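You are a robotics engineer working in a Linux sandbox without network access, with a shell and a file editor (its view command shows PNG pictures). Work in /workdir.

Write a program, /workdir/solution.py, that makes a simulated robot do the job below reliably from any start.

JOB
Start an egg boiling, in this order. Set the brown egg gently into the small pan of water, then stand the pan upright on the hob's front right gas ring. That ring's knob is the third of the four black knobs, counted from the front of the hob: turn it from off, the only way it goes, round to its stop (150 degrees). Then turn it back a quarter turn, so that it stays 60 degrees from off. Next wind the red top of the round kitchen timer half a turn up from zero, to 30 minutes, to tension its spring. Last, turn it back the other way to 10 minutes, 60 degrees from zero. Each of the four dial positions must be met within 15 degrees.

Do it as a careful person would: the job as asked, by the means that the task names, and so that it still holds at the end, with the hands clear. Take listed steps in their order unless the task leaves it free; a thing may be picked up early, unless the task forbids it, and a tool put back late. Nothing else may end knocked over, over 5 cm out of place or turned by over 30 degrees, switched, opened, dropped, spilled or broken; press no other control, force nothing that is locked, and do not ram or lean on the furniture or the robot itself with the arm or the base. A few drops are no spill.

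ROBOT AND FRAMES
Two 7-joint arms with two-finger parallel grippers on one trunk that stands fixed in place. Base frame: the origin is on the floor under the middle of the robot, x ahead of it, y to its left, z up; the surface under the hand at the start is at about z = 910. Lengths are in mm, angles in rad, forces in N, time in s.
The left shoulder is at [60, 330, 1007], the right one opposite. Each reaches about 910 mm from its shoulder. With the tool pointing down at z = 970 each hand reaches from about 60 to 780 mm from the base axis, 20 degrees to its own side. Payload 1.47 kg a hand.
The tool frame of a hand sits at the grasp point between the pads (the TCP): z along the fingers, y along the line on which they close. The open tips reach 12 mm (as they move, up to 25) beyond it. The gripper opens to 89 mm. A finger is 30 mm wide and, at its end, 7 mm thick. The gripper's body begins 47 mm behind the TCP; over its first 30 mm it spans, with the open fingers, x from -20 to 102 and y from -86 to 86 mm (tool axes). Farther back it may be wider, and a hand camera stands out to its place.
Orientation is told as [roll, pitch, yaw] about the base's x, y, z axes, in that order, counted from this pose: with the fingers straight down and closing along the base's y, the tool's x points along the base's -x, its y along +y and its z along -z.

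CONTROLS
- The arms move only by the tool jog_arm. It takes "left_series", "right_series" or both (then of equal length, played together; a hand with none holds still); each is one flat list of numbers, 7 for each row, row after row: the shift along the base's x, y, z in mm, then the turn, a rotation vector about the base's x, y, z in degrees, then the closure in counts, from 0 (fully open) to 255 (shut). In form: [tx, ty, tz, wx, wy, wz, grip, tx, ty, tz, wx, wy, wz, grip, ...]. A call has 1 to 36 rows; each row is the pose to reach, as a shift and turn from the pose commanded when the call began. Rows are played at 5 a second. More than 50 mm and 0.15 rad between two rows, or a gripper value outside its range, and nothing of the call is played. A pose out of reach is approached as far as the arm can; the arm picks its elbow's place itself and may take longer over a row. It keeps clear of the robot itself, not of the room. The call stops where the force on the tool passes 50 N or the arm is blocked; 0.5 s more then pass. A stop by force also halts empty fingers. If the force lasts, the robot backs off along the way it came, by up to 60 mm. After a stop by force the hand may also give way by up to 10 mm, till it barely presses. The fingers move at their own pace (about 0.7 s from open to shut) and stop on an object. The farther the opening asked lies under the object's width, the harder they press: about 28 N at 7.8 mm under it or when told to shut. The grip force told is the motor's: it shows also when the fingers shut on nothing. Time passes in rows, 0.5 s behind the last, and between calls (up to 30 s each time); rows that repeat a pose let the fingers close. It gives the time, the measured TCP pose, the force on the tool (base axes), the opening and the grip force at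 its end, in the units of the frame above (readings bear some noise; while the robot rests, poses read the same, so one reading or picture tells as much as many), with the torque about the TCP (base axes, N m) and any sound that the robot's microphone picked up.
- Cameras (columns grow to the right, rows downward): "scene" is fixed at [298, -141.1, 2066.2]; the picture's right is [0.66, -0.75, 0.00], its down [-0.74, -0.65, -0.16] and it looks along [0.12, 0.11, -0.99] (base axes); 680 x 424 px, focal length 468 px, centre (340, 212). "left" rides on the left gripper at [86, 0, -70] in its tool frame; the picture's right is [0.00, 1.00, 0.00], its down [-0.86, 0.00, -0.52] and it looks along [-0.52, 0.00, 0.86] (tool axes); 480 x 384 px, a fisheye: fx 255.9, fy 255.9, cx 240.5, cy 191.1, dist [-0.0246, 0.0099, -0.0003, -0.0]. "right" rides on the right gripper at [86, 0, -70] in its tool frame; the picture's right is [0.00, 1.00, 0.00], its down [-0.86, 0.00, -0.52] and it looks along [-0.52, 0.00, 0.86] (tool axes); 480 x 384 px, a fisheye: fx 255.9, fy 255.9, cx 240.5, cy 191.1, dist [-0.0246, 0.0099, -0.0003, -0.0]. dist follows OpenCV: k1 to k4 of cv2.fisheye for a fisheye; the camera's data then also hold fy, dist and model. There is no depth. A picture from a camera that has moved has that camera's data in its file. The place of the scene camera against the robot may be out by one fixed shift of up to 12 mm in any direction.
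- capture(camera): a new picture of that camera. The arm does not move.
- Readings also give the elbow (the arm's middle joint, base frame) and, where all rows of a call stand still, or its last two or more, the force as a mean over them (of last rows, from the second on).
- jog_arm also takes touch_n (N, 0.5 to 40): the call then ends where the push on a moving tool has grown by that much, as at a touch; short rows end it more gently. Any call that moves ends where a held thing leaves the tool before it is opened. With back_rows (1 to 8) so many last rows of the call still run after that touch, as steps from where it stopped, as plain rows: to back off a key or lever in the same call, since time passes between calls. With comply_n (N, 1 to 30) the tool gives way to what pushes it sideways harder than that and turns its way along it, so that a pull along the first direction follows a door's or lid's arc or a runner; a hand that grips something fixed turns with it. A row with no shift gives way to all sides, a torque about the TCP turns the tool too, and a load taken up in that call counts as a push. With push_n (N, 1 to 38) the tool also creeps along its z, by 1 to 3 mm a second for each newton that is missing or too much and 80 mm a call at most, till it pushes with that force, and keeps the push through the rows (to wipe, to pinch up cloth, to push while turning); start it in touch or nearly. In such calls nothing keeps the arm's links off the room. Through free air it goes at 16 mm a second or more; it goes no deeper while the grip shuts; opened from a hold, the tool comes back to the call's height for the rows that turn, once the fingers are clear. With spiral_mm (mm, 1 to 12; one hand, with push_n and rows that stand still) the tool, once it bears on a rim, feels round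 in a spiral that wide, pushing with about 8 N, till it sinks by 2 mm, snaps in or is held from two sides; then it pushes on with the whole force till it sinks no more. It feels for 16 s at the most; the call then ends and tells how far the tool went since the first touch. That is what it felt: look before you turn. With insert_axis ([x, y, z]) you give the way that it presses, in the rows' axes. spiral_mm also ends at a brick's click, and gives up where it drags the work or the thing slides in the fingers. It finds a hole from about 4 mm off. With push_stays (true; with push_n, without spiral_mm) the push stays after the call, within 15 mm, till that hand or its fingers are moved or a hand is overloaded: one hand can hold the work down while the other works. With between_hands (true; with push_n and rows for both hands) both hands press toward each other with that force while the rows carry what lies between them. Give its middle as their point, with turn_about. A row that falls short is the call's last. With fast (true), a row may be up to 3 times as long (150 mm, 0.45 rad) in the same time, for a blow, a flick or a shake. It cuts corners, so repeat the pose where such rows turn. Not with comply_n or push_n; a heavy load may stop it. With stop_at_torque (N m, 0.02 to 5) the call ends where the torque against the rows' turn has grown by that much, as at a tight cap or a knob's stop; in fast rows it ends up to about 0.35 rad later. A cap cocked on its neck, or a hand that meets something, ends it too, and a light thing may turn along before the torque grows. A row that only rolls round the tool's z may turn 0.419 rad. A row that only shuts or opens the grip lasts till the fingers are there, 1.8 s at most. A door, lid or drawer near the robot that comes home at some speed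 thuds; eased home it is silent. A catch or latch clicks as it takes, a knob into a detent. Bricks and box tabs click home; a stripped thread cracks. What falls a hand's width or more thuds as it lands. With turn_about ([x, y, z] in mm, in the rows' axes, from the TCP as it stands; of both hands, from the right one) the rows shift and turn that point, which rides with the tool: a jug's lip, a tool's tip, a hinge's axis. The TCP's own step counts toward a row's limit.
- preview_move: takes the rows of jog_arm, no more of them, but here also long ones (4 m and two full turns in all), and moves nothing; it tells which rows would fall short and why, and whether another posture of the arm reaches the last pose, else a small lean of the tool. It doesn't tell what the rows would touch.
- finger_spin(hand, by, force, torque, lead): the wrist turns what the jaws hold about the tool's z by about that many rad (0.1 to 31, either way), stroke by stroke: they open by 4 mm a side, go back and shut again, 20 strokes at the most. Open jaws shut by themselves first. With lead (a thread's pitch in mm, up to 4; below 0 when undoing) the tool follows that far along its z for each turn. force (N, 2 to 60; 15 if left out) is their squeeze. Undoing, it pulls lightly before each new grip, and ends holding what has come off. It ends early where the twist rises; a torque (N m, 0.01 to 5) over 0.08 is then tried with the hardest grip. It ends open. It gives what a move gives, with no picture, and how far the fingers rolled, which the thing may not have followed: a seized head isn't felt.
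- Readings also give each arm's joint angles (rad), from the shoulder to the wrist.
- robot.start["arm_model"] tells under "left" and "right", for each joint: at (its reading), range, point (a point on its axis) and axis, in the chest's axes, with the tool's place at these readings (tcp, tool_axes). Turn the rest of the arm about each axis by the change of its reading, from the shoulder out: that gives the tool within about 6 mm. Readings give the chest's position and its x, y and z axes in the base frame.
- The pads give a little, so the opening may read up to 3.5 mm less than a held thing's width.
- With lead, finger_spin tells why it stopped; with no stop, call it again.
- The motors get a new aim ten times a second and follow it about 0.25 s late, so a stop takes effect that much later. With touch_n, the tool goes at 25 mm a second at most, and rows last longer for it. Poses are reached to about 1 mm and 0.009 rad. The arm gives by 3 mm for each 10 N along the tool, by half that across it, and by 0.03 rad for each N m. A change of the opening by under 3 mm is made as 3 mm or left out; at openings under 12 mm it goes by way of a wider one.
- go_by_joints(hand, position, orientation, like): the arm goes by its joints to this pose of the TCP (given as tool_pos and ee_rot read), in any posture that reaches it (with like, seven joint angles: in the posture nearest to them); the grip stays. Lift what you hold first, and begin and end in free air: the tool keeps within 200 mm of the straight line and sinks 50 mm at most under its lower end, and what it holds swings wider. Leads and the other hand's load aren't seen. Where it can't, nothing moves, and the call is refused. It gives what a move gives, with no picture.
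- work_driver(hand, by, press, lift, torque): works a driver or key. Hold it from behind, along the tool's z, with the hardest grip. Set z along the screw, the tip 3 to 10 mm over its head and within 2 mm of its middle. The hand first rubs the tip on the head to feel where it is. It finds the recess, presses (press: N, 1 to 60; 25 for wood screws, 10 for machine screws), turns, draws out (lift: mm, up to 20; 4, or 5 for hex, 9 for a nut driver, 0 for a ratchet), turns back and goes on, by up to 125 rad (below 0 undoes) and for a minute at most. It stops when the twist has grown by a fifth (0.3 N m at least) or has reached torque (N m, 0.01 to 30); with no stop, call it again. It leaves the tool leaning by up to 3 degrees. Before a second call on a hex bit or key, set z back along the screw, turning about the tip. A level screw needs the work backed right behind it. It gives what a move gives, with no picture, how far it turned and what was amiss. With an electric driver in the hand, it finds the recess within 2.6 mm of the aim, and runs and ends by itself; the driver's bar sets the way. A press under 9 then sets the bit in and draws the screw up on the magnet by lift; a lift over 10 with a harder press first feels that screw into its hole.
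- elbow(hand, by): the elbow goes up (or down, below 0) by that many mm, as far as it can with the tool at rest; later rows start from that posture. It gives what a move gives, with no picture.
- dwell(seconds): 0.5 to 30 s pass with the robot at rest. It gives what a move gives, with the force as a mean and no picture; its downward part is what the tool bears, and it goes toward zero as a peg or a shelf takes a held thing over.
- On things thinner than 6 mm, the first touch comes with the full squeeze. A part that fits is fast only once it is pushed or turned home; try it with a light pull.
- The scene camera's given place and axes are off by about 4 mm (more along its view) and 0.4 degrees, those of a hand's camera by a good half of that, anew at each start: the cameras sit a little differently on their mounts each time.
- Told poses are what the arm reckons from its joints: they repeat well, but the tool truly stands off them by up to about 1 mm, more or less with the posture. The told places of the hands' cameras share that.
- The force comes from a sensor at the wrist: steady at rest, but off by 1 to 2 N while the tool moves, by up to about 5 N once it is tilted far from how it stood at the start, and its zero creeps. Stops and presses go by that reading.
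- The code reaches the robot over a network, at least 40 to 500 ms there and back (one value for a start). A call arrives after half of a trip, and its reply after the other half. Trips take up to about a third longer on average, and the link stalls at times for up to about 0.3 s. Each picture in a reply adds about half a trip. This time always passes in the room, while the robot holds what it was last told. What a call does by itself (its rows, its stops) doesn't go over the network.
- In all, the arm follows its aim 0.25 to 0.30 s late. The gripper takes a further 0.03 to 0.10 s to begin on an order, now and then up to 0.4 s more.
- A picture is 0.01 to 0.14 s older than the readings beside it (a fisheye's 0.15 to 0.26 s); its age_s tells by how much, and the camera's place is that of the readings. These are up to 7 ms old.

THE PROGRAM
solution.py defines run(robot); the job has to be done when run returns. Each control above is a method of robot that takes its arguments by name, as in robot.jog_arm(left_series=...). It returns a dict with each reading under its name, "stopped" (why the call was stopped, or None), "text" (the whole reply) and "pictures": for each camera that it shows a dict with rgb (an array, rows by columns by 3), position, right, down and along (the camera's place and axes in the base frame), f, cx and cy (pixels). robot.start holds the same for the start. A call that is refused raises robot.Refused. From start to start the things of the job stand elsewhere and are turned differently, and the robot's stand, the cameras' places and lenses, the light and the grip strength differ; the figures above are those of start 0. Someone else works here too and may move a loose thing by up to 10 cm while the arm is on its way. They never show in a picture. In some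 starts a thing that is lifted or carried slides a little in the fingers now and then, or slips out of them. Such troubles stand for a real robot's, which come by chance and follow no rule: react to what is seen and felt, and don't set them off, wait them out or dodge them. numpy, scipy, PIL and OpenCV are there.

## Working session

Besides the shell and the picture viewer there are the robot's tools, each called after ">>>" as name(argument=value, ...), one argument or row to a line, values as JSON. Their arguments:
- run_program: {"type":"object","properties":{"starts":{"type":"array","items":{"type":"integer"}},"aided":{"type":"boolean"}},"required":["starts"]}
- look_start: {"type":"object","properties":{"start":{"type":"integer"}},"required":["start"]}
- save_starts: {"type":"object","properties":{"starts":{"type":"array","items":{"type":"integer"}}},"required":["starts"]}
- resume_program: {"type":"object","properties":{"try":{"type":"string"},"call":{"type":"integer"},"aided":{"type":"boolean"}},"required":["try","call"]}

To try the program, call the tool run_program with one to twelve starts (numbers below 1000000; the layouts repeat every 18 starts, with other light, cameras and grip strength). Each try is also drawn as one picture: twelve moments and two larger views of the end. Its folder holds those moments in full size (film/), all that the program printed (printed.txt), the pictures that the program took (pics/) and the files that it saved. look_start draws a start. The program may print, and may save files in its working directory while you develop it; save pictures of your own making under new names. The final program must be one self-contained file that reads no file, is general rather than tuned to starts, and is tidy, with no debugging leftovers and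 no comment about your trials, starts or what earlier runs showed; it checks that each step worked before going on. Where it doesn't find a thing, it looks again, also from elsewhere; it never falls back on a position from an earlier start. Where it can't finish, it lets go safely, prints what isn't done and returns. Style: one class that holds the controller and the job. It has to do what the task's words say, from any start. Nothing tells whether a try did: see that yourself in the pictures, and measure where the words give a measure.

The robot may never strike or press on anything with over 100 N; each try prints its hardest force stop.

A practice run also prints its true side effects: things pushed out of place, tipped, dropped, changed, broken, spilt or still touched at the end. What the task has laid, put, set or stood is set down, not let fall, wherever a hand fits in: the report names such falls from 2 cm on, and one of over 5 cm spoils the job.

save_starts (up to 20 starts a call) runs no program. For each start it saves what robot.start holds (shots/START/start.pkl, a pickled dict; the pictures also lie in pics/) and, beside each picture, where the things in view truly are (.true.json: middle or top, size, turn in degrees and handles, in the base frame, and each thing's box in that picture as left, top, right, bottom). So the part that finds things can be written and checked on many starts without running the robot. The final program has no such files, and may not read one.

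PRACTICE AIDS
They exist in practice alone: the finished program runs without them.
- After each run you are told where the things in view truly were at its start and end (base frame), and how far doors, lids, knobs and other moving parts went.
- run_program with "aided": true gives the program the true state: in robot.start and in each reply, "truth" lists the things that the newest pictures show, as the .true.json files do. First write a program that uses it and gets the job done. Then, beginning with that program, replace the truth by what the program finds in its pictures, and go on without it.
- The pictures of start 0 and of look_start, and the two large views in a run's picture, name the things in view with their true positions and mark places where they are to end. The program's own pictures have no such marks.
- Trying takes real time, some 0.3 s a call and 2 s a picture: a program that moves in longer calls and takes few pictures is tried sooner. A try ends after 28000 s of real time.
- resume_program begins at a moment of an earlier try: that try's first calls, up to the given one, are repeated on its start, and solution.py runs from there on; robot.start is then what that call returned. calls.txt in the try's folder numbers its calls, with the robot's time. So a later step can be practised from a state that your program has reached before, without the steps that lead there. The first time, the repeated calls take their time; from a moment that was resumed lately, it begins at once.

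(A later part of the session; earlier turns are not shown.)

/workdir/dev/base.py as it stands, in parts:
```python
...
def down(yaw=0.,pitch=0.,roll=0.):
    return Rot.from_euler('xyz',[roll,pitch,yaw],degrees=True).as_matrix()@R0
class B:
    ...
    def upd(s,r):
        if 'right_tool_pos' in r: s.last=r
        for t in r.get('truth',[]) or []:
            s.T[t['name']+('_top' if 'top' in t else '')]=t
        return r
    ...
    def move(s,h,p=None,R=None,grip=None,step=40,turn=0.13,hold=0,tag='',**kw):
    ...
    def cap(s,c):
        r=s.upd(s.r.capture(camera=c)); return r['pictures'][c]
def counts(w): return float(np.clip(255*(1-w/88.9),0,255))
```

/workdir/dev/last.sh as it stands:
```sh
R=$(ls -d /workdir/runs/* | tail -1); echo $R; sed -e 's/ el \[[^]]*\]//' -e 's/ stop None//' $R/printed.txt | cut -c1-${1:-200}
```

>>> run_program(
  starts=[8],
  aided=true,
)

```text
start 8: the program ran to its end; ended at 121 s after 59 calls; force stops 0; side effects: none; picture: runs/008_start8/film.png
truly, at the start (base frame, mm): egg middle [352.0, -192.0, 930.0], turned 149.0 degrees; milk pan top [540.0, -180.0, 915.0], turned -90.0 degrees; milk pan middle [536.0, -255.0, 959.0], turned -90.0 degrees; front right gas ring top [480.0, 330.0, 953.0], turned -90.0 degrees; front right hob knob middle [550.0, 162.0, 929.0], turned to 0.0 degrees (shut 0.0, open 150.0); dial middle [432.0, -61.0, 958.0], turned to 0.0 degrees (shut 0.0, open 355.0); front left hob knob middle [410.0, 162.0, 929.0], turned to 0.0 degrees (shut 0.0, open 150.0); back left hob knob middle [480.0, 162.0, 929.0], turned to 0.0 degrees (shut 0.0, open 150.0); kitchen timer middle [432.0, -61.0, 927.0], turned -97.0 degrees; cork middle [370.0, -270.0, 928.0], turned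 -90.0 degrees; back right hob knob middle [620.0, 162.0, 929.0], turned to 0.0 degrees (shut 0.0, open 150.0); right pan support middle [600.0, 330.0, 935.0], turned -90.0 degrees; kitchen roll middle [750.0, 17.0, 1042.0], turned -90.0 degrees
truly, at the end (base frame, mm): egg middle [351.0, -192.0, 930.0], turned 149.0 degrees; milk pan middle [536.0, -255.0, 959.0], turned -90.0 degrees; front right gas ring top [480.0, 330.0, 953.0], turned -90.0 degrees; front right hob knob middle [550.0, 162.0, 929.0], turned to 0.0 degrees (shut 0.0, open 150.0); dial middle [432.0, -61.0, 958.0], turned to 51.4 degrees (shut 0.0, open 355.0); kitchen timer middle [432.0, -61.0, 927.0], turned -131.0 degrees; cork middle [370.0, -270.0, 928.0], turned -90.0 degrees; front left hob knob middle [410.0, 162.0, 929.0], turned to 0.0 degrees (shut 0.0, open 150.0); back left hob knob middle [480.0, 162.0, 929.0], turned to 0.0 degrees (shut 0.0, open 150.0); back right hob knob middle [620.0, 162.0, 929.0], turned to 0.0 degrees (shut 0.0, open 150.0); kitchen roll middle [750.0, 17.0, 1042.0], turned -90.0 degrees; kitchen roll holder middle [750.0, 17.0, 1058.0], turned -90.0 degrees; right pan support middle [600.0, 330.0, 935.0], turned -90.0 degrees
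truly, parts that move: front right hob knob turns from 0 (shut) to 150 (open) degrees: 0 at the start, 0 to 0 on the way, 0 at the end; dial turns from 0 (shut) to 355 (open) degrees: 0 at the start, 0 to 55.8 on the way, 51.4 at the end; front left hob knob turns from 0 (shut) to 150 (open) degrees: 0 at the start, 0 to 0 on the way, 0 at the end; back left hob knob turns from 0 (shut) to 150 (open) degrees: 0 at the start, 0 to 0 on the way, 0 at the end; back right hob knob turns from 0 (shut) to 150 (open) degrees: 0 at the start, 0 to 0 on the way, 0 at the end; dishwasher door turns from 0 (shut) to 88 (open) degrees: -0 at the start, -0 to -0 on the way, -0 at the end
: [600.0, 330.0, 935.0], 'size': [234.0, 472.0, 36.0], 'yaw': -90.0, 'tilt': 0, 'foot_top_z': [917.0, 953.0]}], 'pictures': {}}
{'stopped': None, 'text': 'every row is in reach', 'every row is in reach': '', 'truth': [{'name': 'egg', 'centre': [351.0, -192.0, 930.0], 'size': [43.0, 43.0, 57.0], 'yaw': 149.0, 'tilt': 94, 'foot_top_z': [900.0, 960.0]}, {'name': 'milk pan', 'top': [540.0, -180.0, 915.0], 'size': [93.0, 93.0], 'yaw': -90.0}, {'name': 'milk pan', 'centre': [536.0, -255.0, 959.0], 'size': [288.0, 145.0, 98.0], 'yaw': -90.0, 'tilt': 0, 'foot_top_z': [910.0, 1008.0], 'handles': [[540.0, -340.0, 986.0]]}, {'name': 'front right gas ring', 'top': [480.0, 330.0, 953.0], 'size': [200.0, 200.0], 'yaw': -90.0}, {'name': 'front right hob knob', 'centre': [550.0, 162.0, 929.0], 'handles': [[550.0, 162.0, 934.0]], 'moves': 'turns', 'axis': [0.0, 0.0, -1.0], 'pivot': [550.0, 162.0, 917.0], 'now': 0.0, 'shut_open': [0.0, 150.0]}, {'name': 'dial', 'centre': [432.0, -61.0, 958.0], 'moves': 'turns', 'axis': [0.0, 0.0, -1.0], 'pivot': [432.0, -61.0, 949.0], 'now': 51.4, 'shut_open': [0.0, 355.0]}, {'name':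 'kitchen timer', 'centre': [432.0, -61.0, 927.0], 'size': [62.0, 62.0, 34.0], 'yaw': -131.0, 'tilt': 0, 'foot_top_z': [910.0, 944.0]}, {'name': 'cork', 'centre': [370.0, -270.0, 928.0], 'size': [22.0, 22.0, 36.0], 'yaw': -90.0, 'tilt': 0, 'foot_top_z': [910.0, 946.0]}, {'name': 'front left hob knob', 'centre': [410.0, 162.0, 929.0], 'handles': [[410.0, 162.0, 934.0]], 'moves': 'turns', 'axis': [0.0, 0.0, -1.0], 'pivot': [410.0, 162.0, 917.0], 'now': 0.0, 'shut_open': [0.0, 150.0]}, {'name': 'back left hob knob', 'centre': [480.0, 162.0, 929.0], 'handles': [[480.0, 162.0, 934.0]], 'moves': 'turns', 'axis': [0.0, 0.0, -1.0], 'pivot': [480.0, 162.0, 917.0], 'now': 0.0, 'shut_open': [0.0, 150.0]}, {'name': 'back right hob knob', 'centre': [620.0, 162.0, 929.0], 'handles': [[620.0, 162.0, 934.0]], 'moves': 'turns', 'axis': [0.0, 0.0, -1.0], 'pivot': [620.0, 162.0, 917.0], 'now': 0.0, 'shut_open': [0.0, 150.0]}, {'name': 'kitchen roll', 'centre': [750.0, 17.0, 1042.0], 'size': [88.0, 88.0, 240.0], 'yaw': -90.0, 'tilt': 0, 'foot_top_z': [922.0, 1162.0]}, {'name': 'kitchen roll holder', 'centre': [750.0, 17.0, 1058.0], 'size': [170.0, 170.0, 297.0], 'yaw': -90.0, 'tilt': 0, 'foot_top_z': [910.0, 1207.0]}, {'name': 'right pan support', 'centre': [600.0, 330.0, 935.0], 'size': [234.0, 472.0, 36.0], 'yaw': -90.0, 'tilt': 0, 'foot_top_z': [917.0, 953.0]}], 'pictures': {}}
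```

```bash
cd /workdir; bash dev/last.sh 900 | grep -v '^x' | sed -e 's/ q \[[^]]*\]//' | head -30
```

```text
/workdir/runs/008_start8
W42 right t 7.2 pos [351.8, -192.2, 941.0] rot [   0.1   -0.1 -120.8] F [-0.1, -0.1, -0.1] M [0.02, -0.01, -0.01] w 42.0 gf 0.0
[352.0, -192.0, 930.0]
W40 right t 13.8 pos [352.0, -191.4, 941.0] rot [   0.1   -0.1 -120.8] F [-0.2, -0.2, -0.2] M [0.04, -0.02, 0.0] w 41.1 gf 2.3
[351.0, -192.0, 930.0]
W38 right t 20.2 pos [351.6, -192.0, 940.5] rot [   0.1   -0.1 -120.8] F [-0.4, 0.1, 0.1] M [0.01, -0.05, 0.0] w 41.1 gf 18.4
[351.0, -192.0, 930.0]
W35 right t 26.4 pos [352.4, -192.3, 940.6] rot [   0.1   -0.1 -120.8] F [-0.2, -0.1, 0.1] M [-0.01, -0.04, 0.0] w 41.1 gf 17.7
[352.0, -193.0, 930.0]
W20 right t 32.7 pos [351.7, -192.0, 940.7] rot [   0.    -0.2 -120.8] F [-0.7, -0.1, 0.2] M [0.01, -0.08, 0.0] w 41.1 gf 22.7
[351.0, -192.0, 930.0]
 right t 40.0 pos [432.6, -60.9, 1049.4] rot [-0.2  0.1 -4.9] F [-0.4, 0.0, 0.2] M [0.0, -0.06, 0.0] w 78.1 gf 0.1
    dial 0.0 -97.0 [432.0, -61.0, 927.0]
 right t 44.3 pos [431.6, -61.2, 968.4] rot [-0.1  0.  -5. ] F [-0.1, -0.3, 0.3] M [0.04, -0.01, 0.0] w 78.1 gf 0.0
 right t 46.9 pos [431.7, -61.1, 968.2] rot [-0.1  0.  -5. ] F [0.2, 0.2, 0.4] M [0.02, -0.01, -0.01] w 62.0 gf 22.7
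    dial 0.0 -97.0 [432.0, -61.0, 927.0]
 right t 48.7 pos [432.9, -60.4, 968.1] rot [ 0.  -0.1 -5. ] F [-0.8, -0.2, 8.6] M [-0.23, 0.06, 0.02] w 62.0 gf 22.5
    dial 0.0 -97.0 [433.0, -60.0, 927.0]
 right t 53.0 pos [433.2, -59.8, 967.8] rot [  0.3   0.4 -94.9] F [2.0, 0.6, 7.7] M [0.0, 0.07, -0.01] w 62.0 gf 23.0
    dial 55.8 -131.0 [433.0, -60.0, 927.0]
 right t 54.9 pos [433.0, -59.9, 967.8] rot [  0.3   0.5 -95. ] F [2.0, 1.6, 6.8] M [-0.01, -0.05, 0.0] w 62.0 gf 22.4
    dial 55.8 -131.0 [433.0, -60.0, 927.0]
 right t 57.3 pos [432.8, -60.1, 967.8] rot [  0.3   0.4 -94.9] F [-0.3, -0.2, 0.5] M [0.03, -0.05, 0.0] w 78.1 gf 0.0
    dial 55.5 -131.0 [433.0, -60.0, 927.0]
   OFF
 right t 60.8 pos [431.0, -62.0, 961.5] rot [-0.3 -0.3 -4.9] F [-0.3, -0.2, 0.3] M [0.03, -0.05, -0.01] w 78.1 gf 0.1
    dial 55.2 -131.0 [433.0, -60.0, 927.0]
 right t 63.1 pos [431.0, -61.9, 961.7] rot [-0.2 -0.3 -5. ] F [-0.4, -0.6, 0.3] M [0.07, -0.08, 0.0] w 62.0 gf 22.7
    dial 55.1 -131.0 [432.0, -62.0, 927.0]
 right t 65.3 pos [431.9, -61.6, 963.6] rot [-0.3 -0.3 -5. ] F [-0.3, -0.3, -1.5] M [0.05, -0.04, -0.01] w 62.0 gf 22.9
```

```bash
cd /workdir; cat > dev/e8.py <<'E'
def run(robot):
    b=B(robot); h='right'
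    def st(h,t=''): b.cap(h); print('   ',t,'dial',b.T['dial']['now'],b.T['kitchen timer']['yaw'],b.T['kitchen timer']['centre'],b.last[h+'_tool_pos'],b.last[h+'_wrist_force'],b.last[h+'_torque'],b.last[h+'_gripper_width'])
    tm=np.array(b.T['dial']['centre'],float)*[1,1,0]
    b.move(h,tm+[0,0,1050],down(-5),grip=counts(78),tag='x'); st(h)
    for z,dz in ((976,0),(976,3),(976,6),(982,4),(971,6)):
        tm=np.array(b.T['dial']['centre'],float)*[1,1,0]
        b.move(h,tm+[0,0,z],down(-5),step=20,tag='x')
        b.move(h,grip=255,hold=3,tag='x')
        b.move(h,tm+[0,0,z-dz],step=1,hold=3,tag='x'); st(h,'z %d dz %d'%(z,dz))
        b.move(h,R=down(-35),turn=0.1,hold=2,tag='x'); st(h)
        b.move(h,R=down(-65),turn=0.1,hold=2,tag='x'); st(h)
        b.move(h,R=down(-35),turn=0.1,hold=2,tag='x'); st(h)
        b.move(h,tm+[0,0,z],step=1,tag='x')
        b.move(h,grip=counts(78),hold=2,tag='x')
    b.move(h,tm+[0,0,1050],tag='x'); st(h)
    print(robot.preview_move(right_series=[100,0,0,0,0,0,0, 500,0,0,0,0,30,0])['text'])
    print(robot.preview_move(right_series=[0,0,0,0,0,90,0])['text'])
E
cat dev/base.py dev/e8.py > solution.py
```

```text
(no output)
```

>>> run_program(
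  starts=[8],
  aided=true,
)

```text
start 8: the program ran to its end; ended at 91 s after 66 calls; force stops 0; side effects: none; picture: runs/009_start8/film.png
truly, at the start (base frame, mm): egg middle [352.0, -192.0, 930.0], turned 149.0 degrees; milk pan top [540.0, -180.0, 915.0], turned -90.0 degrees; milk pan middle [536.0, -255.0, 959.0], turned -90.0 degrees; front right gas ring top [480.0, 330.0, 953.0], turned -90.0 degrees; front right hob knob middle [550.0, 162.0, 929.0], turned to 0.0 degrees (shut 0.0, open 150.0); dial middle [432.0, -61.0, 958.0], turned to 0.0 degrees (shut 0.0, open 355.0); front left hob knob middle [410.0, 162.0, 929.0], turned to 0.0 degrees (shut 0.0, open 150.0); back left hob knob middle [480.0, 162.0, 929.0], turned to 0.0 degrees (shut 0.0, open 150.0); kitchen timer middle [432.0, -61.0, 927.0], turned -97.0 degrees; cork middle [370.0, -270.0, 928.0], turned -90.0 degrees; back right hob knob middle [620.0, 162.0, 929.0], turned to 0.0 degrees (shut 0.0, open 150.0); right pan support middle [600.0, 330.0, 935.0], turned -90.0 degrees; kitchen roll middle [750.0, 17.0, 1042.0], turned -90.0 degrees
truly, at the end (base frame, mm): egg middle [352.0, -192.0, 930.0], turned 149.0 degrees; milk pan middle [536.0, -255.0, 959.0], turned -90.0 degrees; front right gas ring top [480.0, 330.0, 953.0], turned -90.0 degrees; front right hob knob middle [550.0, 162.0, 929.0], turned to 0.0 degrees (shut 0.0, open 150.0); dial middle [436.0, -59.0, 958.0], turned to 32.1 degrees (shut 0.0, open 355.0); kitchen timer middle [436.0, -59.0, 927.0], turned 147.0 degrees; cork middle [370.0, -270.0, 928.0], turned -90.0 degrees; front left hob knob middle [410.0, 162.0, 929.0], turned to 0.0 degrees (shut 0.0, open 150.0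); back left hob knob middle [480.0, 162.0, 929.0], turned to 0.0 degrees (shut 0.0, open 150.0); back right hob knob middle [620.0, 162.0, 929.0], turned to 0.0 degrees (shut 0.0, open 150.0); kitchen roll middle [750.0, 17.0, 1042.0], turned -90.0 degrees; kitchen roll holder middle [750.0, 17.0, 1058.0], turned -90.0 degrees; right pan support middle [600.0, 330.0, 935.0], turned -90.0 degrees
truly, parts that move: front right hob knob turns from 0 (shut) to 150 (open) degrees: 0 at the start, 0 to 0 on the way, 0 at the end; dial turns from 0 (shut) to 355 (open) degrees: 0 at the start, 0 to 45.3 on the way, 32.1 at the end; front left hob knob turns from 0 (shut) to 150 (open) degrees: 0 at the start, 0 to 0 on the way, 0 at the end; back left hob knob turns from 0 (shut) to 150 (open) degrees: 0 at the start, 0 to 0 on the way, 0 at the end; back right hob knob turns from 0 (shut) to 150 (open) degrees: 0 at the start, 0 to 0 on the way, 0 at the end
 [-0.1  0.  -4.6] F [-0.1, 0.0, 0.3] M [0.0, -0.02, 0.0] w 78.1 gf 0.0 q [ 0.86 -0.03 -0.23  2.06 -0.01  1.11 -2.43] el [98.1, -305.0, 1300.9] stop None
x right t 74.8 pos [434.6, -59.4, 971.5] rot [ 0.   0.  -4.7] F [0.1, -0.1, 0.3] M [0.01, -0.02, -0.01] w 61.6 gf 22.5 q [ 0.86 -0.03 -0.23  2.06 -0.01  1.11 -2.43] el [97.1, -304.9, 1301.0] stop None
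   OFF
x right t 77.3 pos [435.8, -58.7, 971.3] rot [ 0.1 -0.2 -4.7] F [-0.3, 0.4, 7.1] M [-0.16, 0.01, 0.03] w 61.6 gf 23.3 q [ 0.86 -0.02 -0.23  2.06 -0.01  1.11 -2.43] el [97.9, -305.1, 1301.0] stop None
    z 971 dz 6 dial 16.0 161.0 [436.0, -59.0, 927.0] [435.8, -58.7, 971.3] [-0.3, 0.4, 7.1] [-0.16, 0.01, 0.03] 61.6
x right t 80.0 pos [436.4, -58.8, 971.2] rot [  0.2  -0.1 -34.9] F [0.9, 0.8, 7.6] M [-0.12, -0.03, 0.03] w 61.6 gf 22.7 q [ 0.84 -0.02 -0.21  2.05 -0.    1.1  -1.9 ] el [98.2, -304.0, 1301.0] stop None
     dial 31.4 146.0 [437.0, -59.0, 927.0] [436.4, -58.8, 971.2] [0.9, 0.8, 7.6] [-0.12, -0.03, 0.03] 61.6
x right t 82.7 pos [435.9, -58.0, 971.1] rot [  0.1   0.2 -65.2] F [-2.6, -0.7, 8.3] M [0.04, -0.17, 0.02] w 61.6 gf 22.6 q [ 0.82 -0.02 -0.2   2.05  0.    1.11 -1.38] el [98.2, -304.0, 1301.0] stop None
     dial 45.3 130.0 [436.0, -58.0, 927.0] [435.9, -58.0, 971.1] [-2.6, -0.7, 8.3] [0.04, -0.17, 0.02] 61.6
x right t 85.4 pos [436.1, -58.5, 971.0] rot [  0.2   0.  -35.4] F [0.0, -2.0, 8.4] M [0.04, -0.06, -0.01] w 61.6 gf 23.2 q [ 0.81 -0.02 -0.19  2.05 -0.    1.1  -1.9 ] el [98.2, -304.0, 1301.0] stop None
     dial 32.7 147.0 [436.0, -59.0, 927.0] [436.1, -58.5, 971.0] [0.0, -2.0, 8.4] [0.04, -0.06, -0.01] 61.6
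x right t 86.9 pos [436.0, -58.7, 971.0] rot [  0.3  -0.1 -35.3] F [1.8, 3.1, 8.1] M [0.01, -0.06, 0.0] w 61.6 gf 23.1 q [ 0.81 -0.03 -0.19  2.06 -0.    1.1  -1.9 ] el [97.1, -305.0, 1300.9] stop None
x right t 88.9 pos [435.7, -59.0, 970.9] rot [  0.2  -0.1 -35.3] F [-0.2, -0.3, 0.6] M [0.04, -0.03, 0.0] w 78.1 gf 0.0 q [ 0.81 -0.02 -0.19  2.06 -0.    1.1  -1.9 ] el [98.0, -304.0, 1300.9] stop None
x right t 90.1 pos [433.7, -61.5, 1044.6] rot [  0.    0.  -35.3] F [-0.4, -0.2, 0.4] M [0.02, -0.05, -0.01] w 78.1 gf 0.1 q [ 0.8  -0.07 -0.17  1.89 -0.01  1.31 -1.89] el [89.0, -313.1, 1303.0] stop None
     dial 32.2 147.0 [436.0, -59.0, 927.0] [433.7, -61.5, 1044.6] [-0.4, -0.2, 0.4] [0.02, -0.05, -0.01] 78.1
right hand would fall short: row 2 (row 2: the arm is stretched; short by 273.0 mm and 0.367 rad; no clear posture reaches the last pose from here)
every row is in reach
```

```bash
cd /workdir; bash dev/last.sh 900 | grep -v '^x' | sed -e 's/ q \[[^]]*\]//' | head -30
```

```text
/workdir/runs/009_start8
     dial 0.0 -97.0 [432.0, -61.0, 927.0] [432.6, -61.6, 1050.4] [-0.1, 0.1, 0.2] [-0.01, -0.02, 0.0] 78.1
    z 976 dz 0 dial 0.0 -97.0 [432.0, -61.0, 927.0] [432.2, -61.0, 976.4] [0.1, 0.4, 0.1] [-0.02, 0.0, 0.0] 62.0
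     dial 0.6 -126.0 [432.0, -61.0, 927.0] [431.8, -60.9, 976.4] [-0.5, -0.3, 0.0] [-0.01, -0.02, 0.0] 62.0
     dial 0.8 -156.0 [432.0, -61.0, 927.0] [431.9, -60.7, 976.3] [-0.1, 0.5, -0.2] [0.02, -0.03, 0.0] 62.0
     dial 0.6 -126.0 [432.0, -61.0, 927.0] [432.0, -61.3, 976.3] [-0.8, -0.1, 0.2] [0.04, -0.02, 0.02] 62.0
    z 976 dz 3 dial 0.6 -126.0 [433.0, -61.0, 927.0] [432.6, -61.1, 976.4] [-0.3, 0.0, 4.5] [-0.07, 0.03, -0.01] 61.6
     dial 8.7 -148.0 [432.0, -59.0, 927.0] [432.1, -59.8, 976.3] [-1.9, -0.1, 6.0] [0.05, -0.02, 0.0] 61.6
     dial 15.2 -171.0 [432.0, -60.0, 927.0] [432.3, -60.3, 976.2] [-1.8, -1.5, 6.2] [-0.01, -0.07, 0.0] 61.6
     dial 4.2 -152.0 [432.0, -60.0, 927.0] [431.9, -60.5, 975.8] [-0.8, 0.5, 4.9] [-0.13, 0.0, 0.0] 61.6
   OFF
    z 976 dz 6 dial 3.6 -153.0 [433.0, -59.0, 927.0] [433.2, -59.0, 976.0] [-2.8, -3.7, 11.1] [0.01, 0.01, -0.01] 61.6
     dial 18.6 -167.0 [433.0, -58.0, 927.0] [433.5, -58.7, 975.9] [-0.9, -0.8, 10.3] [0.12, -0.2, 0.02] 61.6
     dial 32.9 177.0 [433.0, -58.0, 927.0] [433.3, -58.9, 975.8] [-2.7, -0.5, 9.7] [0.0, -0.17, 0.03] 61.6
     dial 17.6 -169.0 [433.0, -59.0, 927.0] [433.3, -59.3, 975.5] [-2.0, -2.4, 10.1] [0.18, -0.02, -0.01] 61.6
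   OFF
    z 982 dz 4 dial 17.1 -169.0 [434.0, -58.0, 929.0] [433.0, -58.6, 978.2] [-0.2, -0.4, -1.4] [0.06, -0.03, 0.0] 62.0
     dial 17.1 161.0 [434.0, -59.0, 929.0] [433.3, -58.2, 978.4] [-0.3, -0.3, -1.6] [0.05, -0.05, 0.0] 62.0
     dial 17.1 131.0 [433.0, -60.0, 929.0] [432.9, -59.0, 978.0] [-0.4, -0.3, -1.4] [0.04, -0.06, -0.01] 62.0
     dial 17.1 161.0 [434.0, -60.0, 929.0] [433.1, -58.9, 978.6] [-0.1, -0.3, -1.4] [0.06, -0.02, -0.01] 62.0
   OFF
    z 971 dz 6 dial 16.0 161.0 [436.0, -59.0, 927.0] [435.8, -58.7, 971.3] [-0.3, 0.4, 7.1] [-0.16, 0.01, 0.03] 61.6
     dial 31.4 146.0 [437.0, -59.0, 927.0] [436.4, -58.8, 971.2] [0.9, 0.8, 7.6] [-0.12, -0.03, 0.03] 61.6
     dial 45.3 130.0 [436.0, -58.0, 927.0] [435.9, -58.0, 971.1] [-2.6, -0.7, 8.3] [0.04, -0.17, 0.02] 61.6
     dial 32.7 147.0 [436.0, -59.0, 927.0] [436.1, -58.5, 971.0] [0.0, -2.0, 8.4] [0.04, -0.06, -0.01] 61.6
     dial 32.2 147.0 [436.0, -59.0, 927.0] [433.7, -61.5, 1044.6] [-0.4, -0.2, 0.4] [0.02, -0.05, -0.01] 78.1
right hand would fall short: row 2 (row 2: the arm is stretched; short by 273.0 mm and 0.367 rad; no clear posture reaches the last pose from here)
every row is in reach
```

```bash
cd /workdir; cat > dev/e9.py <<'E'
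def run(robot):
    b=B(robot); h='right'
    prev=[0,0]
    def st(h,t=''):
        b.cap(h); d=b.T['dial']['now']; y=b.T['kitchen timer']['yaw']
        print('   ',t,'dial %+.1f base %+.0f'%(d-prev[0],(y-prev[1]+180)%360-180),b.T['kitchen timer']['centre'],b.T['kitchen timer']['tilt'],b.last[h+'_tool_pos'],b.last[h+'_wrist_force'],b.last[h+'_torque'],b.last[h+'_gripper_width']); prev[:]=d,y
    def turn(a,rate,push):
        n=min(36,int(np.ceil(abs(np.radians(a))/rate)))
        rows=[v for k in range(1,n+1) for v in (0,0,0,0,0,a*k/n,255)]
        r=b.upd(robot.jog_arm(right_series=rows,push_n=push)); st(h,'push %d rate %.2f turn %d %s'%(push,rate,a,r['stopped']))
    tm=np.array(b.T['dial']['centre'],float)*[1,1,0]
    b.move(h,tm+[0,0,1050],down(-5),grip=counts(78),tag='x'); st(h)
    b.move(h,tm+[0,0,972],down(-5),step=20,tag='x')
    b.move(h,grip=255,hold=3,tag='x')
    for push in (10,18,25,32):
        b.upd(robot.jog_arm(right_series=[0,0,0,0,0,0,255]*5,push_n=push)); st(h,'set')
        turn(-30,0.015,push); turn(-30,0.1,push); turn(-30,0.3,push); turn(45,0.05,push); turn(15,0.015,push)
    b.upd(robot.jog_arm(right_series=[0,0,0,0,0,0,255]*5,push_n=2)); st(h,'set')
    b.upd(robot.jog_arm(right_series=[0,0,0,0,0,0,0]*3)); st(h,'open')
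E
cat dev/base.py dev/e9.py > solution.py
```

```text
(no output)
```

>>> run_program(
  starts=[8],
  aided=true,
)

```text
start 8: the program ran to its end; ended at 102 s after 56 calls; force stops 0; side effects: none; picture: runs/010_start8/film.png
truly, at the start (base frame, mm): egg middle [352.0, -192.0, 930.0], turned 149.0 degrees; milk pan top [540.0, -180.0, 915.0], turned -90.0 degrees; milk pan middle [536.0, -255.0, 959.0], turned -90.0 degrees; front right gas ring top [480.0, 330.0, 953.0], turned -90.0 degrees; front right hob knob middle [550.0, 162.0, 929.0], turned to 0.0 degrees (shut 0.0, open 150.0); dial middle [432.0, -61.0, 958.0], turned to 0.0 degrees (shut 0.0, open 355.0); front left hob knob middle [410.0, 162.0, 929.0], turned to 0.0 degrees (shut 0.0, open 150.0); back left hob knob middle [480.0, 162.0, 929.0], turned to 0.0 degrees (shut 0.0, open 150.0); kitchen timer middle [432.0, -61.0, 927.0], turned -97.0 degrees; cork middle [370.0, -270.0, 928.0], turned -90.0 degrees; back right hob knob middle [620.0, 162.0, 929.0], turned to 0.0 degrees (shut 0.0, open 150.0); right pan support middle [600.0, 330.0, 935.0], turned -90.0 degrees; kitchen roll middle [750.0, 17.0, 1042.0], turned -90.0 degrees
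truly, at the end (base frame, mm): egg middle [352.0, -192.0, 930.0], turned 149.0 degrees; milk pan top [540.0, -180.0, 915.0], turned -90.0 degrees; milk pan middle [536.0, -255.0, 959.0], turned -90.0 degrees; front right gas ring top [480.0, 330.0, 953.0], turned -90.0 degrees; front right hob knob middle [550.0, 162.0, 929.0], turned to 0.0 degrees (shut 0.0, open 150.0); dial middle [433.0, -59.0, 958.0], turned to 48.7 degrees (shut 0.0, open 355.0); kitchen timer middle [433.0, -59.0, 927.0], turned -172.0 degrees; cork middle [370.0, -270.0, 928.0], turned -90.0 degrees; front left hob knob middle [410.0, 162.0, 929.0], turned to 0.0 degrees (shut 0.0, open 150.0); back left hob knob middle [480.0, 162.0, 929.0], turned to 0.0 degrees (shut 0.0, open 150.0); back right hob knob middle [620.0, 162.0, 929.0], turned to 0.0 degrees (shut 0.0, open 150.0); kitchen roll holder middle [750.0, 17.0, 1058.0], turned -90.0 degrees; kitchen roll middle [750.0, 17.0, 1042.0], turned -90.0 degrees; right pan support middle [600.0, 330.0, 935.0], turned -90.0 degrees; dishwasher door middle [324.0, -197.0, 517.0], turned to -0.0 degrees (shut 0.0, open 88.0)
truly, parts that move: front right hob knob turns from 0 (shut) to 150 (open) degrees: 0 at the start, 0 to 0 on the way, 0 at the end; dial turns from 0 (shut) to 355 (open) degrees: 0 at the start, 0 to 107.8 on the way, 48.7 at the end; front left hob knob turns from 0 (shut) to 150 (open) degrees: 0 at the start, 0 to 0 on the way, 0 at the end; back left hob knob turns from 0 (shut) to 150 (open) degrees: 0 at the start, 0 to 0 on the way, 0 at the end; back right hob knob turns from 0 (shut) to 150 (open) degrees: 0 at the start, 0 to 0 on the way, 0 at the end; dishwasher door turns from 0 (shut) to 88 (open) degrees: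 -0 at the start, -0 to -0 on the way, -0 at the end
, 0.19, 0.15] 62.0
    push 18 rate 0.10 turn -30 None dial +29.6 base -1 [434.0, -59.0, 927.0] 0 [433.8, -59.0, 969.9] [-1.4, -0.5, 17.4] [-0.09, 0.02, 0.0] 62.0
    push 18 rate 0.30 turn -30 None dial +29.7 base +0 [434.0, -59.0, 927.0] 0 [433.9, -59.0, 969.7] [-2.2, -0.4, 17.5] [-0.06, -0.14, 0.13] 62.0
    push 18 rate 0.05 turn 45 None dial -43.7 base +0 [434.0, -59.0, 927.0] 0 [433.9, -59.0, 969.3] [-1.5, -0.3, 17.7] [-0.01, 0.26, -0.13] 62.0
    push 18 rate 0.01 turn 15 None dial -14.6 base +1 [434.0, -59.0, 927.0] 0 [433.9, -59.0, 968.9] [-2.2, -0.6, 17.6] [0.06, 0.0, -0.14] 62.0
    set dial +0.0 base +0 [434.0, -59.0, 927.0] 0 [433.9, -58.8, 966.7] [-3.5, -2.0, 23.1] [-0.11, 0.16, 0.03] 62.0
    push 25 rate 0.01 turn -30 None dial +1.9 base -27 [436.0, -59.0, 927.0] 0 [435.9, -59.8, 963.0] [0.6, -4.1, 23.5] [-0.03, 0.58, 0.13] 62.0
    push 25 rate 0.10 turn -30 None dial +0.1 base -30 [435.0, -58.0, 927.0] 0 [435.2, -58.0, 962.6] [-1.9, -2.3, 23.7] [-0.06, -0.09, 0.09] 62.0
    push 25 rate 0.30 turn -30 None dial +0.0 base -30 [437.0, -57.0, 927.0] 0 [437.2, -56.9, 962.5] [2.5, 2.4, 22.6] [-0.53, -0.26, 0.18] 62.0
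    push 25 rate 0.05 turn 45 None dial -2.1 base +38 [436.0, -57.0, 927.0] 0 [435.4, -58.5, 933.7] [-0.5, 0.2, 16.9] [0.02, -0.08, -0.23] 61.6
    push 25 rate 0.01 turn 15 None dial -0.2 base +14 [434.0, -54.0, 927.0] 0 [434.5, -54.6, 931.0] [-3.8, 5.3, 24.7] [-0.26, 0.38, -0.5] 61.6
    set dial -0.1 base +1 [434.0, -54.0, 927.0] 0 [434.5, -54.6, 931.0] [-6.0, 3.0, 31.1] [-0.17, 0.35, -0.31] 61.6
    push 32 rate 0.01 turn -30 None dial +0.0 base -29 [439.0, -61.0, 927.0] 0 [438.9, -61.7, 931.0] [2.2, -8.3, 32.2] [-0.24, 0.59, 0.64] 61.6
    push 32 rate 0.10 turn -30 None dial +0.0 base -30 [441.0, -61.0, 927.0] 0 [440.1, -61.5, 931.1] [3.9, -8.9, 31.4] [-0.38, 0.31, 0.68] 61.6
    push 32 rate 0.30 turn -30 None dial +0.0 base -30 [441.0, -62.0, 927.0] 0 [440.9, -61.8, 931.3] [7.0, -8.4, 30.6] [-0.48, 0.39, 0.61] 61.6
    push 32 rate 0.05 turn 45 None dial +0.0 base +43 [434.0, -54.0, 927.0] 0 [433.5, -54.5, 931.0] [-7.5, 3.1, 32.3] [-0.47, 0.36, -0.67] 61.6
    push 32 rate 0.01 turn 15 None dial +0.0 base +15 [434.0, -52.0, 927.0] 0 [434.0, -52.9, 931.1] [-7.8, 5.4, 31.6] [-0.29, 0.31, -0.67] 61.6
    set dial +0.0 base +1 [433.0, -59.0, 927.0] 0 [432.5, -59.5, 931.0] [0.2, 1.8, 3.7] [0.14, 0.04, -0.02] 61.6
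    open dial -0.3 base +0 [433.0, -59.0, 927.0] 0 [431.9, -61.4, 929.0] [-0.2, -0.2, 0.4] [0.04, -0.04, -0.01] 88.4
```

```bash
cd /workdir; bash dev/last.sh 900 | grep -v '^x' | sed -e 's/ q \[[^]]*\]//' | head -30
```

```text
/workdir/runs/010_start8
     dial +0.0 base -97 [432.0, -61.0, 927.0] 0 [432.2, -61.2, 1050.1] [-0.3, -0.2, 0.1] [0.03, -0.05, 0.0] 78.1
    set dial +0.0 base +0 [433.0, -60.0, 927.0] 0 [432.9, -60.2, 971.8] [-1.6, -3.4, 9.2] [0.07, -0.02, 0.0] 62.0
    push 10 rate 0.01 turn -30 None dial +1.7 base -28 [434.0, -61.0, 927.0] 0 [434.2, -61.0, 971.5] [-0.2, -2.6, 11.9] [-0.34, 0.11, 0.06] 62.0
    push 10 rate 0.10 turn -30 None dial +18.0 base -12 [433.0, -60.0, 927.0] 0 [433.5, -59.8, 971.3] [1.8, -1.2, 8.7] [0.05, 0.07, 0.03] 62.0
    push 10 rate 0.30 turn -30 None dial +21.1 base -9 [433.0, -60.0, 927.0] 0 [433.5, -59.7, 971.2] [0.3, -0.6, 8.5] [-0.07, -0.25, 0.02] 62.0
    push 10 rate 0.05 turn 45 None dial -18.0 base +26 [433.0, -59.0, 927.0] 0 [432.8, -59.2, 971.0] [-2.9, -0.7, 10.2] [0.07, 0.06, -0.06] 62.0
    push 10 rate 0.01 turn 15 None dial -1.6 base +14 [433.0, -60.0, 927.0] 0 [433.2, -59.7, 970.8] [-2.8, -2.5, 11.9] [0.09, -0.19, -0.05] 62.0
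    set dial +0.0 base +0 [433.0, -60.0, 927.0] 0 [433.4, -59.6, 970.7] [-3.0, -1.5, 16.7] [-0.06, 0.0, 0.02] 62.0
    push 18 rate 0.01 turn -30 None dial +27.3 base -2 [434.0, -59.0, 927.0] 0 [433.7, -59.0, 970.2] [-2.2, -0.7, 17.4] [-0.06, 0.19, 0.15] 62.0
    push 18 rate 0.10 turn -30 None dial +29.6 base -1 [434.0, -59.0, 927.0] 0 [433.8, -59.0, 969.9] [-1.4, -0.5, 17.4] [-0.09, 0.02, 0.0] 62.0
    push 18 rate 0.30 turn -30 None dial +29.7 base +0 [434.0, -59.0, 927.0] 0 [433.9, -59.0, 969.7] [-2.2, -0.4, 17.5] [-0.06, -0.14, 0.13] 62.0
    push 18 rate 0.05 turn 45 None dial -43.7 base +0 [434.0, -59.0, 927.0] 0 [433.9, -59.0, 969.3] [-1.5, -0.3, 17.7] [-0.01, 0.26, -0.13] 62.0
    push 18 rate 0.01 turn 15 None dial -14.6 base +1 [434.0, -59.0, 927.0] 0 [433.9, -59.0, 968.9] [-2.2, -0.6, 17.6] [0.06, 0.0, -0.14] 62.0
    set dial +0.0 base +0 [434.0, -59.0, 927.0] 0 [433.9, -58.8, 966.7] [-3.5, -2.0, 23.1] [-0.11, 0.16, 0.03] 62.0
    push 25 rate 0.01 turn -30 None dial +1.9 base -27 [436.0, -59.0, 927.0] 0 [435.9, -59.8, 963.0] [0.6, -4.1, 23.5] [-0.03, 0.58, 0.13] 62.0
    push 25 rate 0.10 turn -30 None dial +0.1 base -30 [435.0, -58.0, 927.0] 0 [435.2, -58.0, 962.6] [-1.9, -2.3, 23.7] [-0.06, -0.09, 0.09] 62.0
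    push 25 rate 0.30 turn -30 None dial +0.0 base -30 [437.0, -57.0, 927.0] 0 [437.2, -56.9, 962.5] [2.5, 2.4, 22.6] [-0.53, -0.26, 0.18] 62.0
    push 25 rate 0.05 turn 45 None dial -2.1 base +38 [436.0, -57.0, 927.0] 0 [435.4, -58.5, 933.7] [-0.5, 0.2, 16.9] [0.02, -0.08, -0.23] 61.6
    push 25 rate 0.01 turn 15 None dial -0.2 base +14 [434.0, -54.0, 927.0] 0 [434.5, -54.6, 931.0] [-3.8, 5.3, 24.7] [-0.26, 0.38, -0.5] 61.6
    set dial -0.1 base +1 [434.0, -54.0, 927.0] 0 [434.5, -54.6, 931.0] [-6.0, 3.0, 31.1] [-0.17, 0.35, -0.31] 61.6
    push 32 rate 0.01 turn -30 None dial +0.0 base -29 [439.0, -61.0, 927.0] 0 [438.9, -61.7, 931.0] [2.2, -8.3, 32.2] [-0.24, 0.59, 0.64] 61.6
    push 32 rate 0.10 turn -30 None dial +0.0 base -30 [441.0, -61.0, 927.0] 0 [440.1, -61.5, 931.1] [3.9, -8.9, 31.4] [-0.38, 0.31, 0.68] 61.6
    push 32 rate 0.30 turn -30 None dial +0.0 base -30 [441.0, -62.0, 927.0] 0 [440.9, -61.8, 931.3] [7.0, -8.4, 30.6] [-0.48, 0.39, 0.61] 61.6
    push 32 rate 0.05 turn 45 None dial +0.0 base +43 [434.0, -54.0, 927.0] 0 [433.5, -54.5, 931.0] [-7.5, 3.1, 32.3] [-0.47, 0.36, -0.67] 61.6
    push 32 rate 0.01 turn 15 None dial +0.0 base +15 [434.0, -52.0, 927.0] 0 [434.0, -52.9, 931.1] [-7.8, 5.4, 31.6] [-0.29, 0.31, -0.67] 61.6
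    set dial +0.0 base +1 [433.0, -59.0, 927.0] 0 [432.5, -59.5, 931.0] [0.2, 1.8, 3.7] [0.14, 0.04, -0.02] 61.6
    open dial -0.3 base +0 [433.0, -59.0, 927.0] 0 [431.9, -61.4, 929.0] [-0.2, -0.2, 0.4] [0.04, -0.04, -0.01] 88.4
```

```bash
cd /workdir; cat > dev/e10.py <<'E'
def run(robot):
    b=B(robot); h='right'
    prev=[0,0]
    def U(a): return np.array([np.cos(np.radians(a)),np.sin(np.radians(a)),0])
    def st(h,t=''):
        b.cap(h); d=b.T['dial']['now']; y=b.T['kitchen timer']['yaw']
        print('   ',t,'dial %+.1f base %+.0f'%(d-prev[0],(y-prev[1]+180)%360-180),b.T['kitchen timer']['centre'],b.T['kitchen timer']['tilt'],b.last[h+'_tool_pos'],b.last[h+'_wrist_force'],b.last[h+'_torque'],b.last[h+'_gripper_width']); prev[:]=d,y
    def sp(): b.cap(h); print('    PAN',b.T['milk pan']['tilt'],b.T['milk pan_top']['top'],b.T['milk pan']['yaw'],b.last[h+'_tool_pos'],b.last[h+'_wrist_force'],b.last[h+'_torque'])
    pan=np.array(b.T['milk pan_top']['top']); hy=b.T['milk pan']['yaw']
    c=pan+U(hy)*103
    b.move(h,[c[0],c[1],1040],down(hy,30),grip=counts(50),tag='x'); sp()
    b.move(h,[c[0],c[1],975],step=20,tag='x')
    b.move(h,[c[0],c[1],955],step=3,touch_n=2.5,tag='x'); sp()
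    z0=b.cmd[h][0][2]
    b.move(h,grip=255,hold=3,tag='x'); sp()
    b.move(h,[c[0],c[1],z0+15],step=3,hold=3,tag='x'); sp()
    b.move(h,[c[0],c[1],z0+80],step=10,hold=3,tag='x'); sp()
    b.r.dwell(seconds=15); sp()
    b.move(h,[c[0],c[1],z0+2],step=5,hold=3,tag='x'); sp()
    b.move(h,grip=counts(50),hold=2,tag='x')
    b.move(h,[c[0],c[1],1060],tag='x'); sp()
    g=counts(34)
    def turn(a,rate,push):
        n=min(36,int(np.ceil(abs(np.radians(a))/rate)))
        rows=[v for k in range(1,n+1) for v in (0,0,0,0,0,a*k/n,g)]
        r=b.upd(robot.jog_arm(right_series=rows,push_n=push)); st(h,'push %d rate %.2f turn %d %s'%(push,rate,a,r['stopped']))
    tm=np.array(b.T['dial']['centre'],float)*[1,1,0]
    b.move(h,tm+[0,0,1050],down(-5),grip=g,tag='x'); st(h)
    b.move(h,tm+[0,0,985],down(-5),step=5,touch_n=3,tag='x'); st(h,'touch')
    for push in (15,22,30):
        b.upd(robot.jog_arm(right_series=[0,0,0,0,0,0,g]*5,push_n=push)); st(h,'set')
        turn(-30,0.015,push); turn(-60,0.1,push); turn(-60,0.3,push); turn(90,0.1,push)
    b.upd(robot.jog_arm(right_series=[0,0,20,0,0,0,g]*3)); st(h,'open')
E
cat dev/base.py dev/e10.py > solution.py
```

```text
(no output)
```

>>> run_program(
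  starts=[8],
  aided=true,
)

```text
start 8: the program ran to its end; ended at 112 s after 54 calls; force stops 0; side effects: timer/top is still touched; picture: runs/011_start8/film.png
truly, at the start (base frame, mm): egg middle [352.0, -192.0, 930.0], turned 149.0 degrees; milk pan top [540.0, -180.0, 915.0], turned -90.0 degrees; milk pan middle [536.0, -255.0, 959.0], turned -90.0 degrees; front right gas ring top [480.0, 330.0, 953.0], turned -90.0 degrees; front right hob knob middle [550.0, 162.0, 929.0], turned to 0.0 degrees (shut 0.0, open 150.0); dial middle [432.0, -61.0, 958.0], turned to 0.0 degrees (shut 0.0, open 355.0); front left hob knob middle [410.0, 162.0, 929.0], turned to 0.0 degrees (shut 0.0, open 150.0); back left hob knob middle [480.0, 162.0, 929.0], turned to 0.0 degrees (shut 0.0, open 150.0); kitchen timer middle [432.0, -61.0, 927.0], turned -97.0 degrees; cork middle [370.0, -270.0, 928.0], turned -90.0 degrees; back right hob knob middle [620.0, 162.0, 929.0], turned to 0.0 degrees (shut 0.0, open 150.0); right pan support middle [600.0, 330.0, 935.0], turned -90.0 degrees; kitchen roll middle [750.0, 17.0, 1042.0], turned -90.0 degrees
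truly, at the end (base frame, mm): egg middle [352.0, -192.0, 930.0], turned 149.0 degrees; milk pan top [540.0, -180.0, 915.0], turned -90.0 degrees; milk pan middle [537.0, -255.0, 959.0], turned -90.0 degrees; front right gas ring top [480.0, 330.0, 953.0], turned -90.0 degrees; front right hob knob middle [550.0, 162.0, 929.0], turned to 0.0 degrees (shut 0.0, open 150.0); dial middle [425.0, -53.0, 958.0], turned to 96.9 degrees (shut 0.0, open 355.0); kitchen timer middle [425.0, -53.0, 927.0], turned -121.0 degrees; cork middle [370.0, -270.0, 928.0], turned -90.0 degrees; front left hob knob middle [410.0, 162.0, 929.0], turned to 0.0 degrees (shut 0.0, open 150.0); back left hob knob middle [480.0, 162.0, 929.0], turned to 0.0 degrees (shut 0.0, open 150.0); back right hob knob middle [620.0, 162.0, 929.0], turned to 0.0 degrees (shut 0.0, open 150.0); kitchen roll middle [750.0, 17.0, 1042.0], turned -90.0 degrees; kitchen roll holder middle [750.0, 17.0, 1058.0], turned -90.0 degrees; right pan support middle [600.0, 330.0, 935.0], turned -90.0 degrees
truly, parts that move: front right hob knob turns from 0 (shut) to 150 (open) degrees: 0 at the start, 0 to 0 on the way, 0 at the end; dial turns from 0 (shut) to 355 (open) degrees: 0 at the start, 0 to 179.7 on the way, 96.9 at the end; front left hob knob turns from 0 (shut) to 150 (open) degrees: 0 at the start, 0 to 0 on the way, 0 at the end; back left hob knob turns from 0 (shut) to 150 (open) degrees: 0 at the start, 0 to 0 on the way, 0 at the end; back right hob knob turns from 0 (shut) to 150 (open) degrees: 0 at the start, 0 to 0 on the way, 0 at the end
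ng as the tool got
   TEXT ["stopped in row 13 (right hand): the force on the tool changed by as much as was asked; the commanded pose now lies on the row's line, as far along as the tool got"]
    touch dial -0.0 base +0 [432.0, -61.0, 927.0] 0 [431.7, -60.6, 996.6] [-0.3, 0.0, 0.7] [-0.05, -0.04, 0.0] 34.1
    set dial +0.0 base +0 [433.0, -60.0, 927.0] 0 [433.0, -60.2, 995.8] [-3.3, -2.2, 15.5] [-0.17, 0.07, -0.03] 35.2
    push 15 rate 0.01 turn -30 None dial +4.2 base -2 [433.0, -59.0, 927.0] 0 [434.2, -60.8, 995.1] [0.7, -1.3, 13.4] [-0.03, -0.07, 0.0] 35.6
    push 15 rate 0.10 turn -60 None dial +19.5 base -1 [433.0, -60.0, 927.0] 0 [434.4, -58.1, 994.7] [1.6, 3.8, 12.4] [0.08, -0.11, 0.06] 37.2
    push 15 rate 0.30 turn -60 None dial +35.9 base -5 [431.0, -61.0, 927.0] 0 [436.6, -60.3, 995.3] [5.0, -0.7, 14.6] [-0.11, -0.12, 0.09] 35.6
    push 15 rate 0.10 turn 90 None dial -39.3 base +8 [432.0, -65.0, 927.0] 0 [431.9, -57.9, 996.4] [0.0, 3.6, 11.7] [-0.03, 0.12, -0.09] 30.8
    set dial -0.1 base +0 [432.0, -65.0, 927.0] 0 [432.0, -58.0, 995.7] [-5.8, -0.5, 21.5] [-0.23, 0.33, -0.1] 33.2
    push 22 rate 0.01 turn -30 None dial +22.7 base -1 [433.0, -64.0, 927.0] 0 [435.1, -59.9, 995.6] [-0.4, -3.2, 21.8] [-0.2, 0.03, 0.13] 33.2
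    push 22 rate 0.10 turn -60 None dial +52.2 base -4 [431.0, -63.0, 927.0] 0 [437.8, -62.6, 995.6] [3.1, -5.5, 21.9] [-0.4, -0.09, 0.14] 32.8
    push 22 rate 0.30 turn -60 None dial +43.5 base -8 [429.0, -57.0, 927.0] 0 [435.4, -64.0, 995.6] [-1.0, -9.6, 23.6] [-0.39, 0.3, 0.15] 32.8
    push 22 rate 0.10 turn 90 None dial -75.8 base +5 [428.0, -57.0, 927.0] 0 [433.5, -54.7, 995.5] [-1.4, 6.1, 23.2] [0.08, 0.24, -0.15] 32.8
    set dial +0.0 base +0 [428.0, -58.0, 927.0] 0 [433.5, -54.9, 995.2] [-3.0, 4.7, 29.5] [0.0, 0.36, -0.07] 33.7
    push 30 rate 0.01 turn -30 None dial +28.1 base -2 [428.0, -58.0, 927.0] 0 [435.2, -58.4, 995.3] [-2.4, -1.1, 29.0] [-0.13, 0.25, 0.16] 33.7
    push 30 rate 0.10 turn -60 None dial +47.2 base +0 [429.0, -57.0, 927.0] 0 [436.0, -64.5, 995.2] [-3.2, -12.0, 30.4] [-0.51, 0.57, 0.21] 34.1
    push 30 rate 0.30 turn -60 None dial +41.6 base -18 [435.0, -47.0, 927.0] 0 [432.7, -58.2, 995.1] [-7.9, -2.7, 29.0] [0.22, 0.47, 0.22] 33.7
    push 30 rate 0.10 turn 90 None dial -82.7 base +4 [433.0, -48.0, 927.0] 0 [441.1, -55.8, 995.3] [10.3, 5.9, 29.3] [0.72, 0.02, -0.28] 33.2
    open dial -0.1 base +0 [425.0, -53.0, 927.0] 0 [433.7, -61.3, 996.4] [1.7, 0.3, 6.8] [0.11, -0.06, -0.06] 34.3
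```

```bash
cd /workdir; bash dev/last.sh 900 | grep -v '^x' | grep -v TEXT | sed -e 's/ q \[[^]]*\]//' | head -18
```

```text
/workdir/runs/011_start8
    PAN 0 [540.0, -180.0, 915.0] -90.0 [540.3, -283.6, 1040.4] [1.0, 0.3, 0.9] [-0.14, 0.12, 0.06]
   OFF
    PAN 0 [540.0, -180.0, 915.0] -90.0 [540.2, -282.8, 962.8] [0.7, 1.2, 1.7] [-0.24, 0.08, 0.03]
    PAN 0 [540.0, -179.0, 915.0] -90.0 [539.7, -282.7, 961.9] [0.4, -0.8, 0.8] [-0.22, -0.08, 0.05]
    PAN 0 [540.0, -180.0, 931.0] -90.0 [540.6, -283.5, 977.3] [0.9, 0.2, -6.0] [-0.7, 0.11, 0.04]
    PAN 0 [540.0, -180.0, 996.0] -90.0 [540.3, -283.7, 1042.4] [0.7, 0.1, -6.2] [-0.67, 0.08, 0.03]
    PAN 0 [540.0, -180.0, 996.0] -90.0 [540.3, -283.7, 1042.4] [0.7, 0.1, -6.2] [-0.67, 0.08, 0.03]
    PAN 0 [540.0, -180.0, 918.0] -90.0 [540.3, -283.3, 964.2] [0.5, 0.3, -5.7] [-0.74, 0.05, 0.02]
    PAN 0 [540.0, -180.0, 915.0] -90.0 [539.1, -283.3, 1060.0] [0.5, 0.1, 0.8] [-0.1, 0.06, 0.02]
     dial +0.0 base -97 [432.0, -61.0, 927.0] 0 [431.7, -61.0, 1049.8] [-0.5, -0.2, 0.0] [0.03, -0.07, 0.0] 34.1
   OFF
    touch dial -0.0 base +0 [432.0, -61.0, 927.0] 0 [431.7, -60.6, 996.6] [-0.3, 0.0, 0.7] [-0.05, -0.04, 0.0] 34.1
    set dial +0.0 base +0 [433.0, -60.0, 927.0] 0 [433.0, -60.2, 995.8] [-3.3, -2.2, 15.5] [-0.17, 0.07, -0.03] 35.2
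    push 15 rate 0.01 turn -30 None dial +4.2 base -2 [433.0, -59.0, 927.0] 0 [434.2, -60.8, 995.1] [0.7, -1.3, 13.4] [-0.03, -0.07, 0.0] 35.6
    push 15 rate 0.10 turn -60 None dial +19.5 base -1 [433.0, -60.0, 927.0] 0 [434.4, -58.1, 994.7] [1.6, 3.8, 12.4] [0.08, -0.11, 0.06] 37.2
    push 15 rate 0.30 turn -60 None dial +35.9 base -5 [431.0, -61.0, 927.0] 0 [436.6, -60.3, 995.3] [5.0, -0.7, 14.6] [-0.11, -0.12, 0.09] 35.6
    push 15 rate 0.10 turn 90 None dial -39.3 base +8 [432.0, -65.0, 927.0] 0 [431.9, -57.9, 996.4] [0.0, 3.6, 11.7] [-0.03, 0.12, -0.09] 30.8
```

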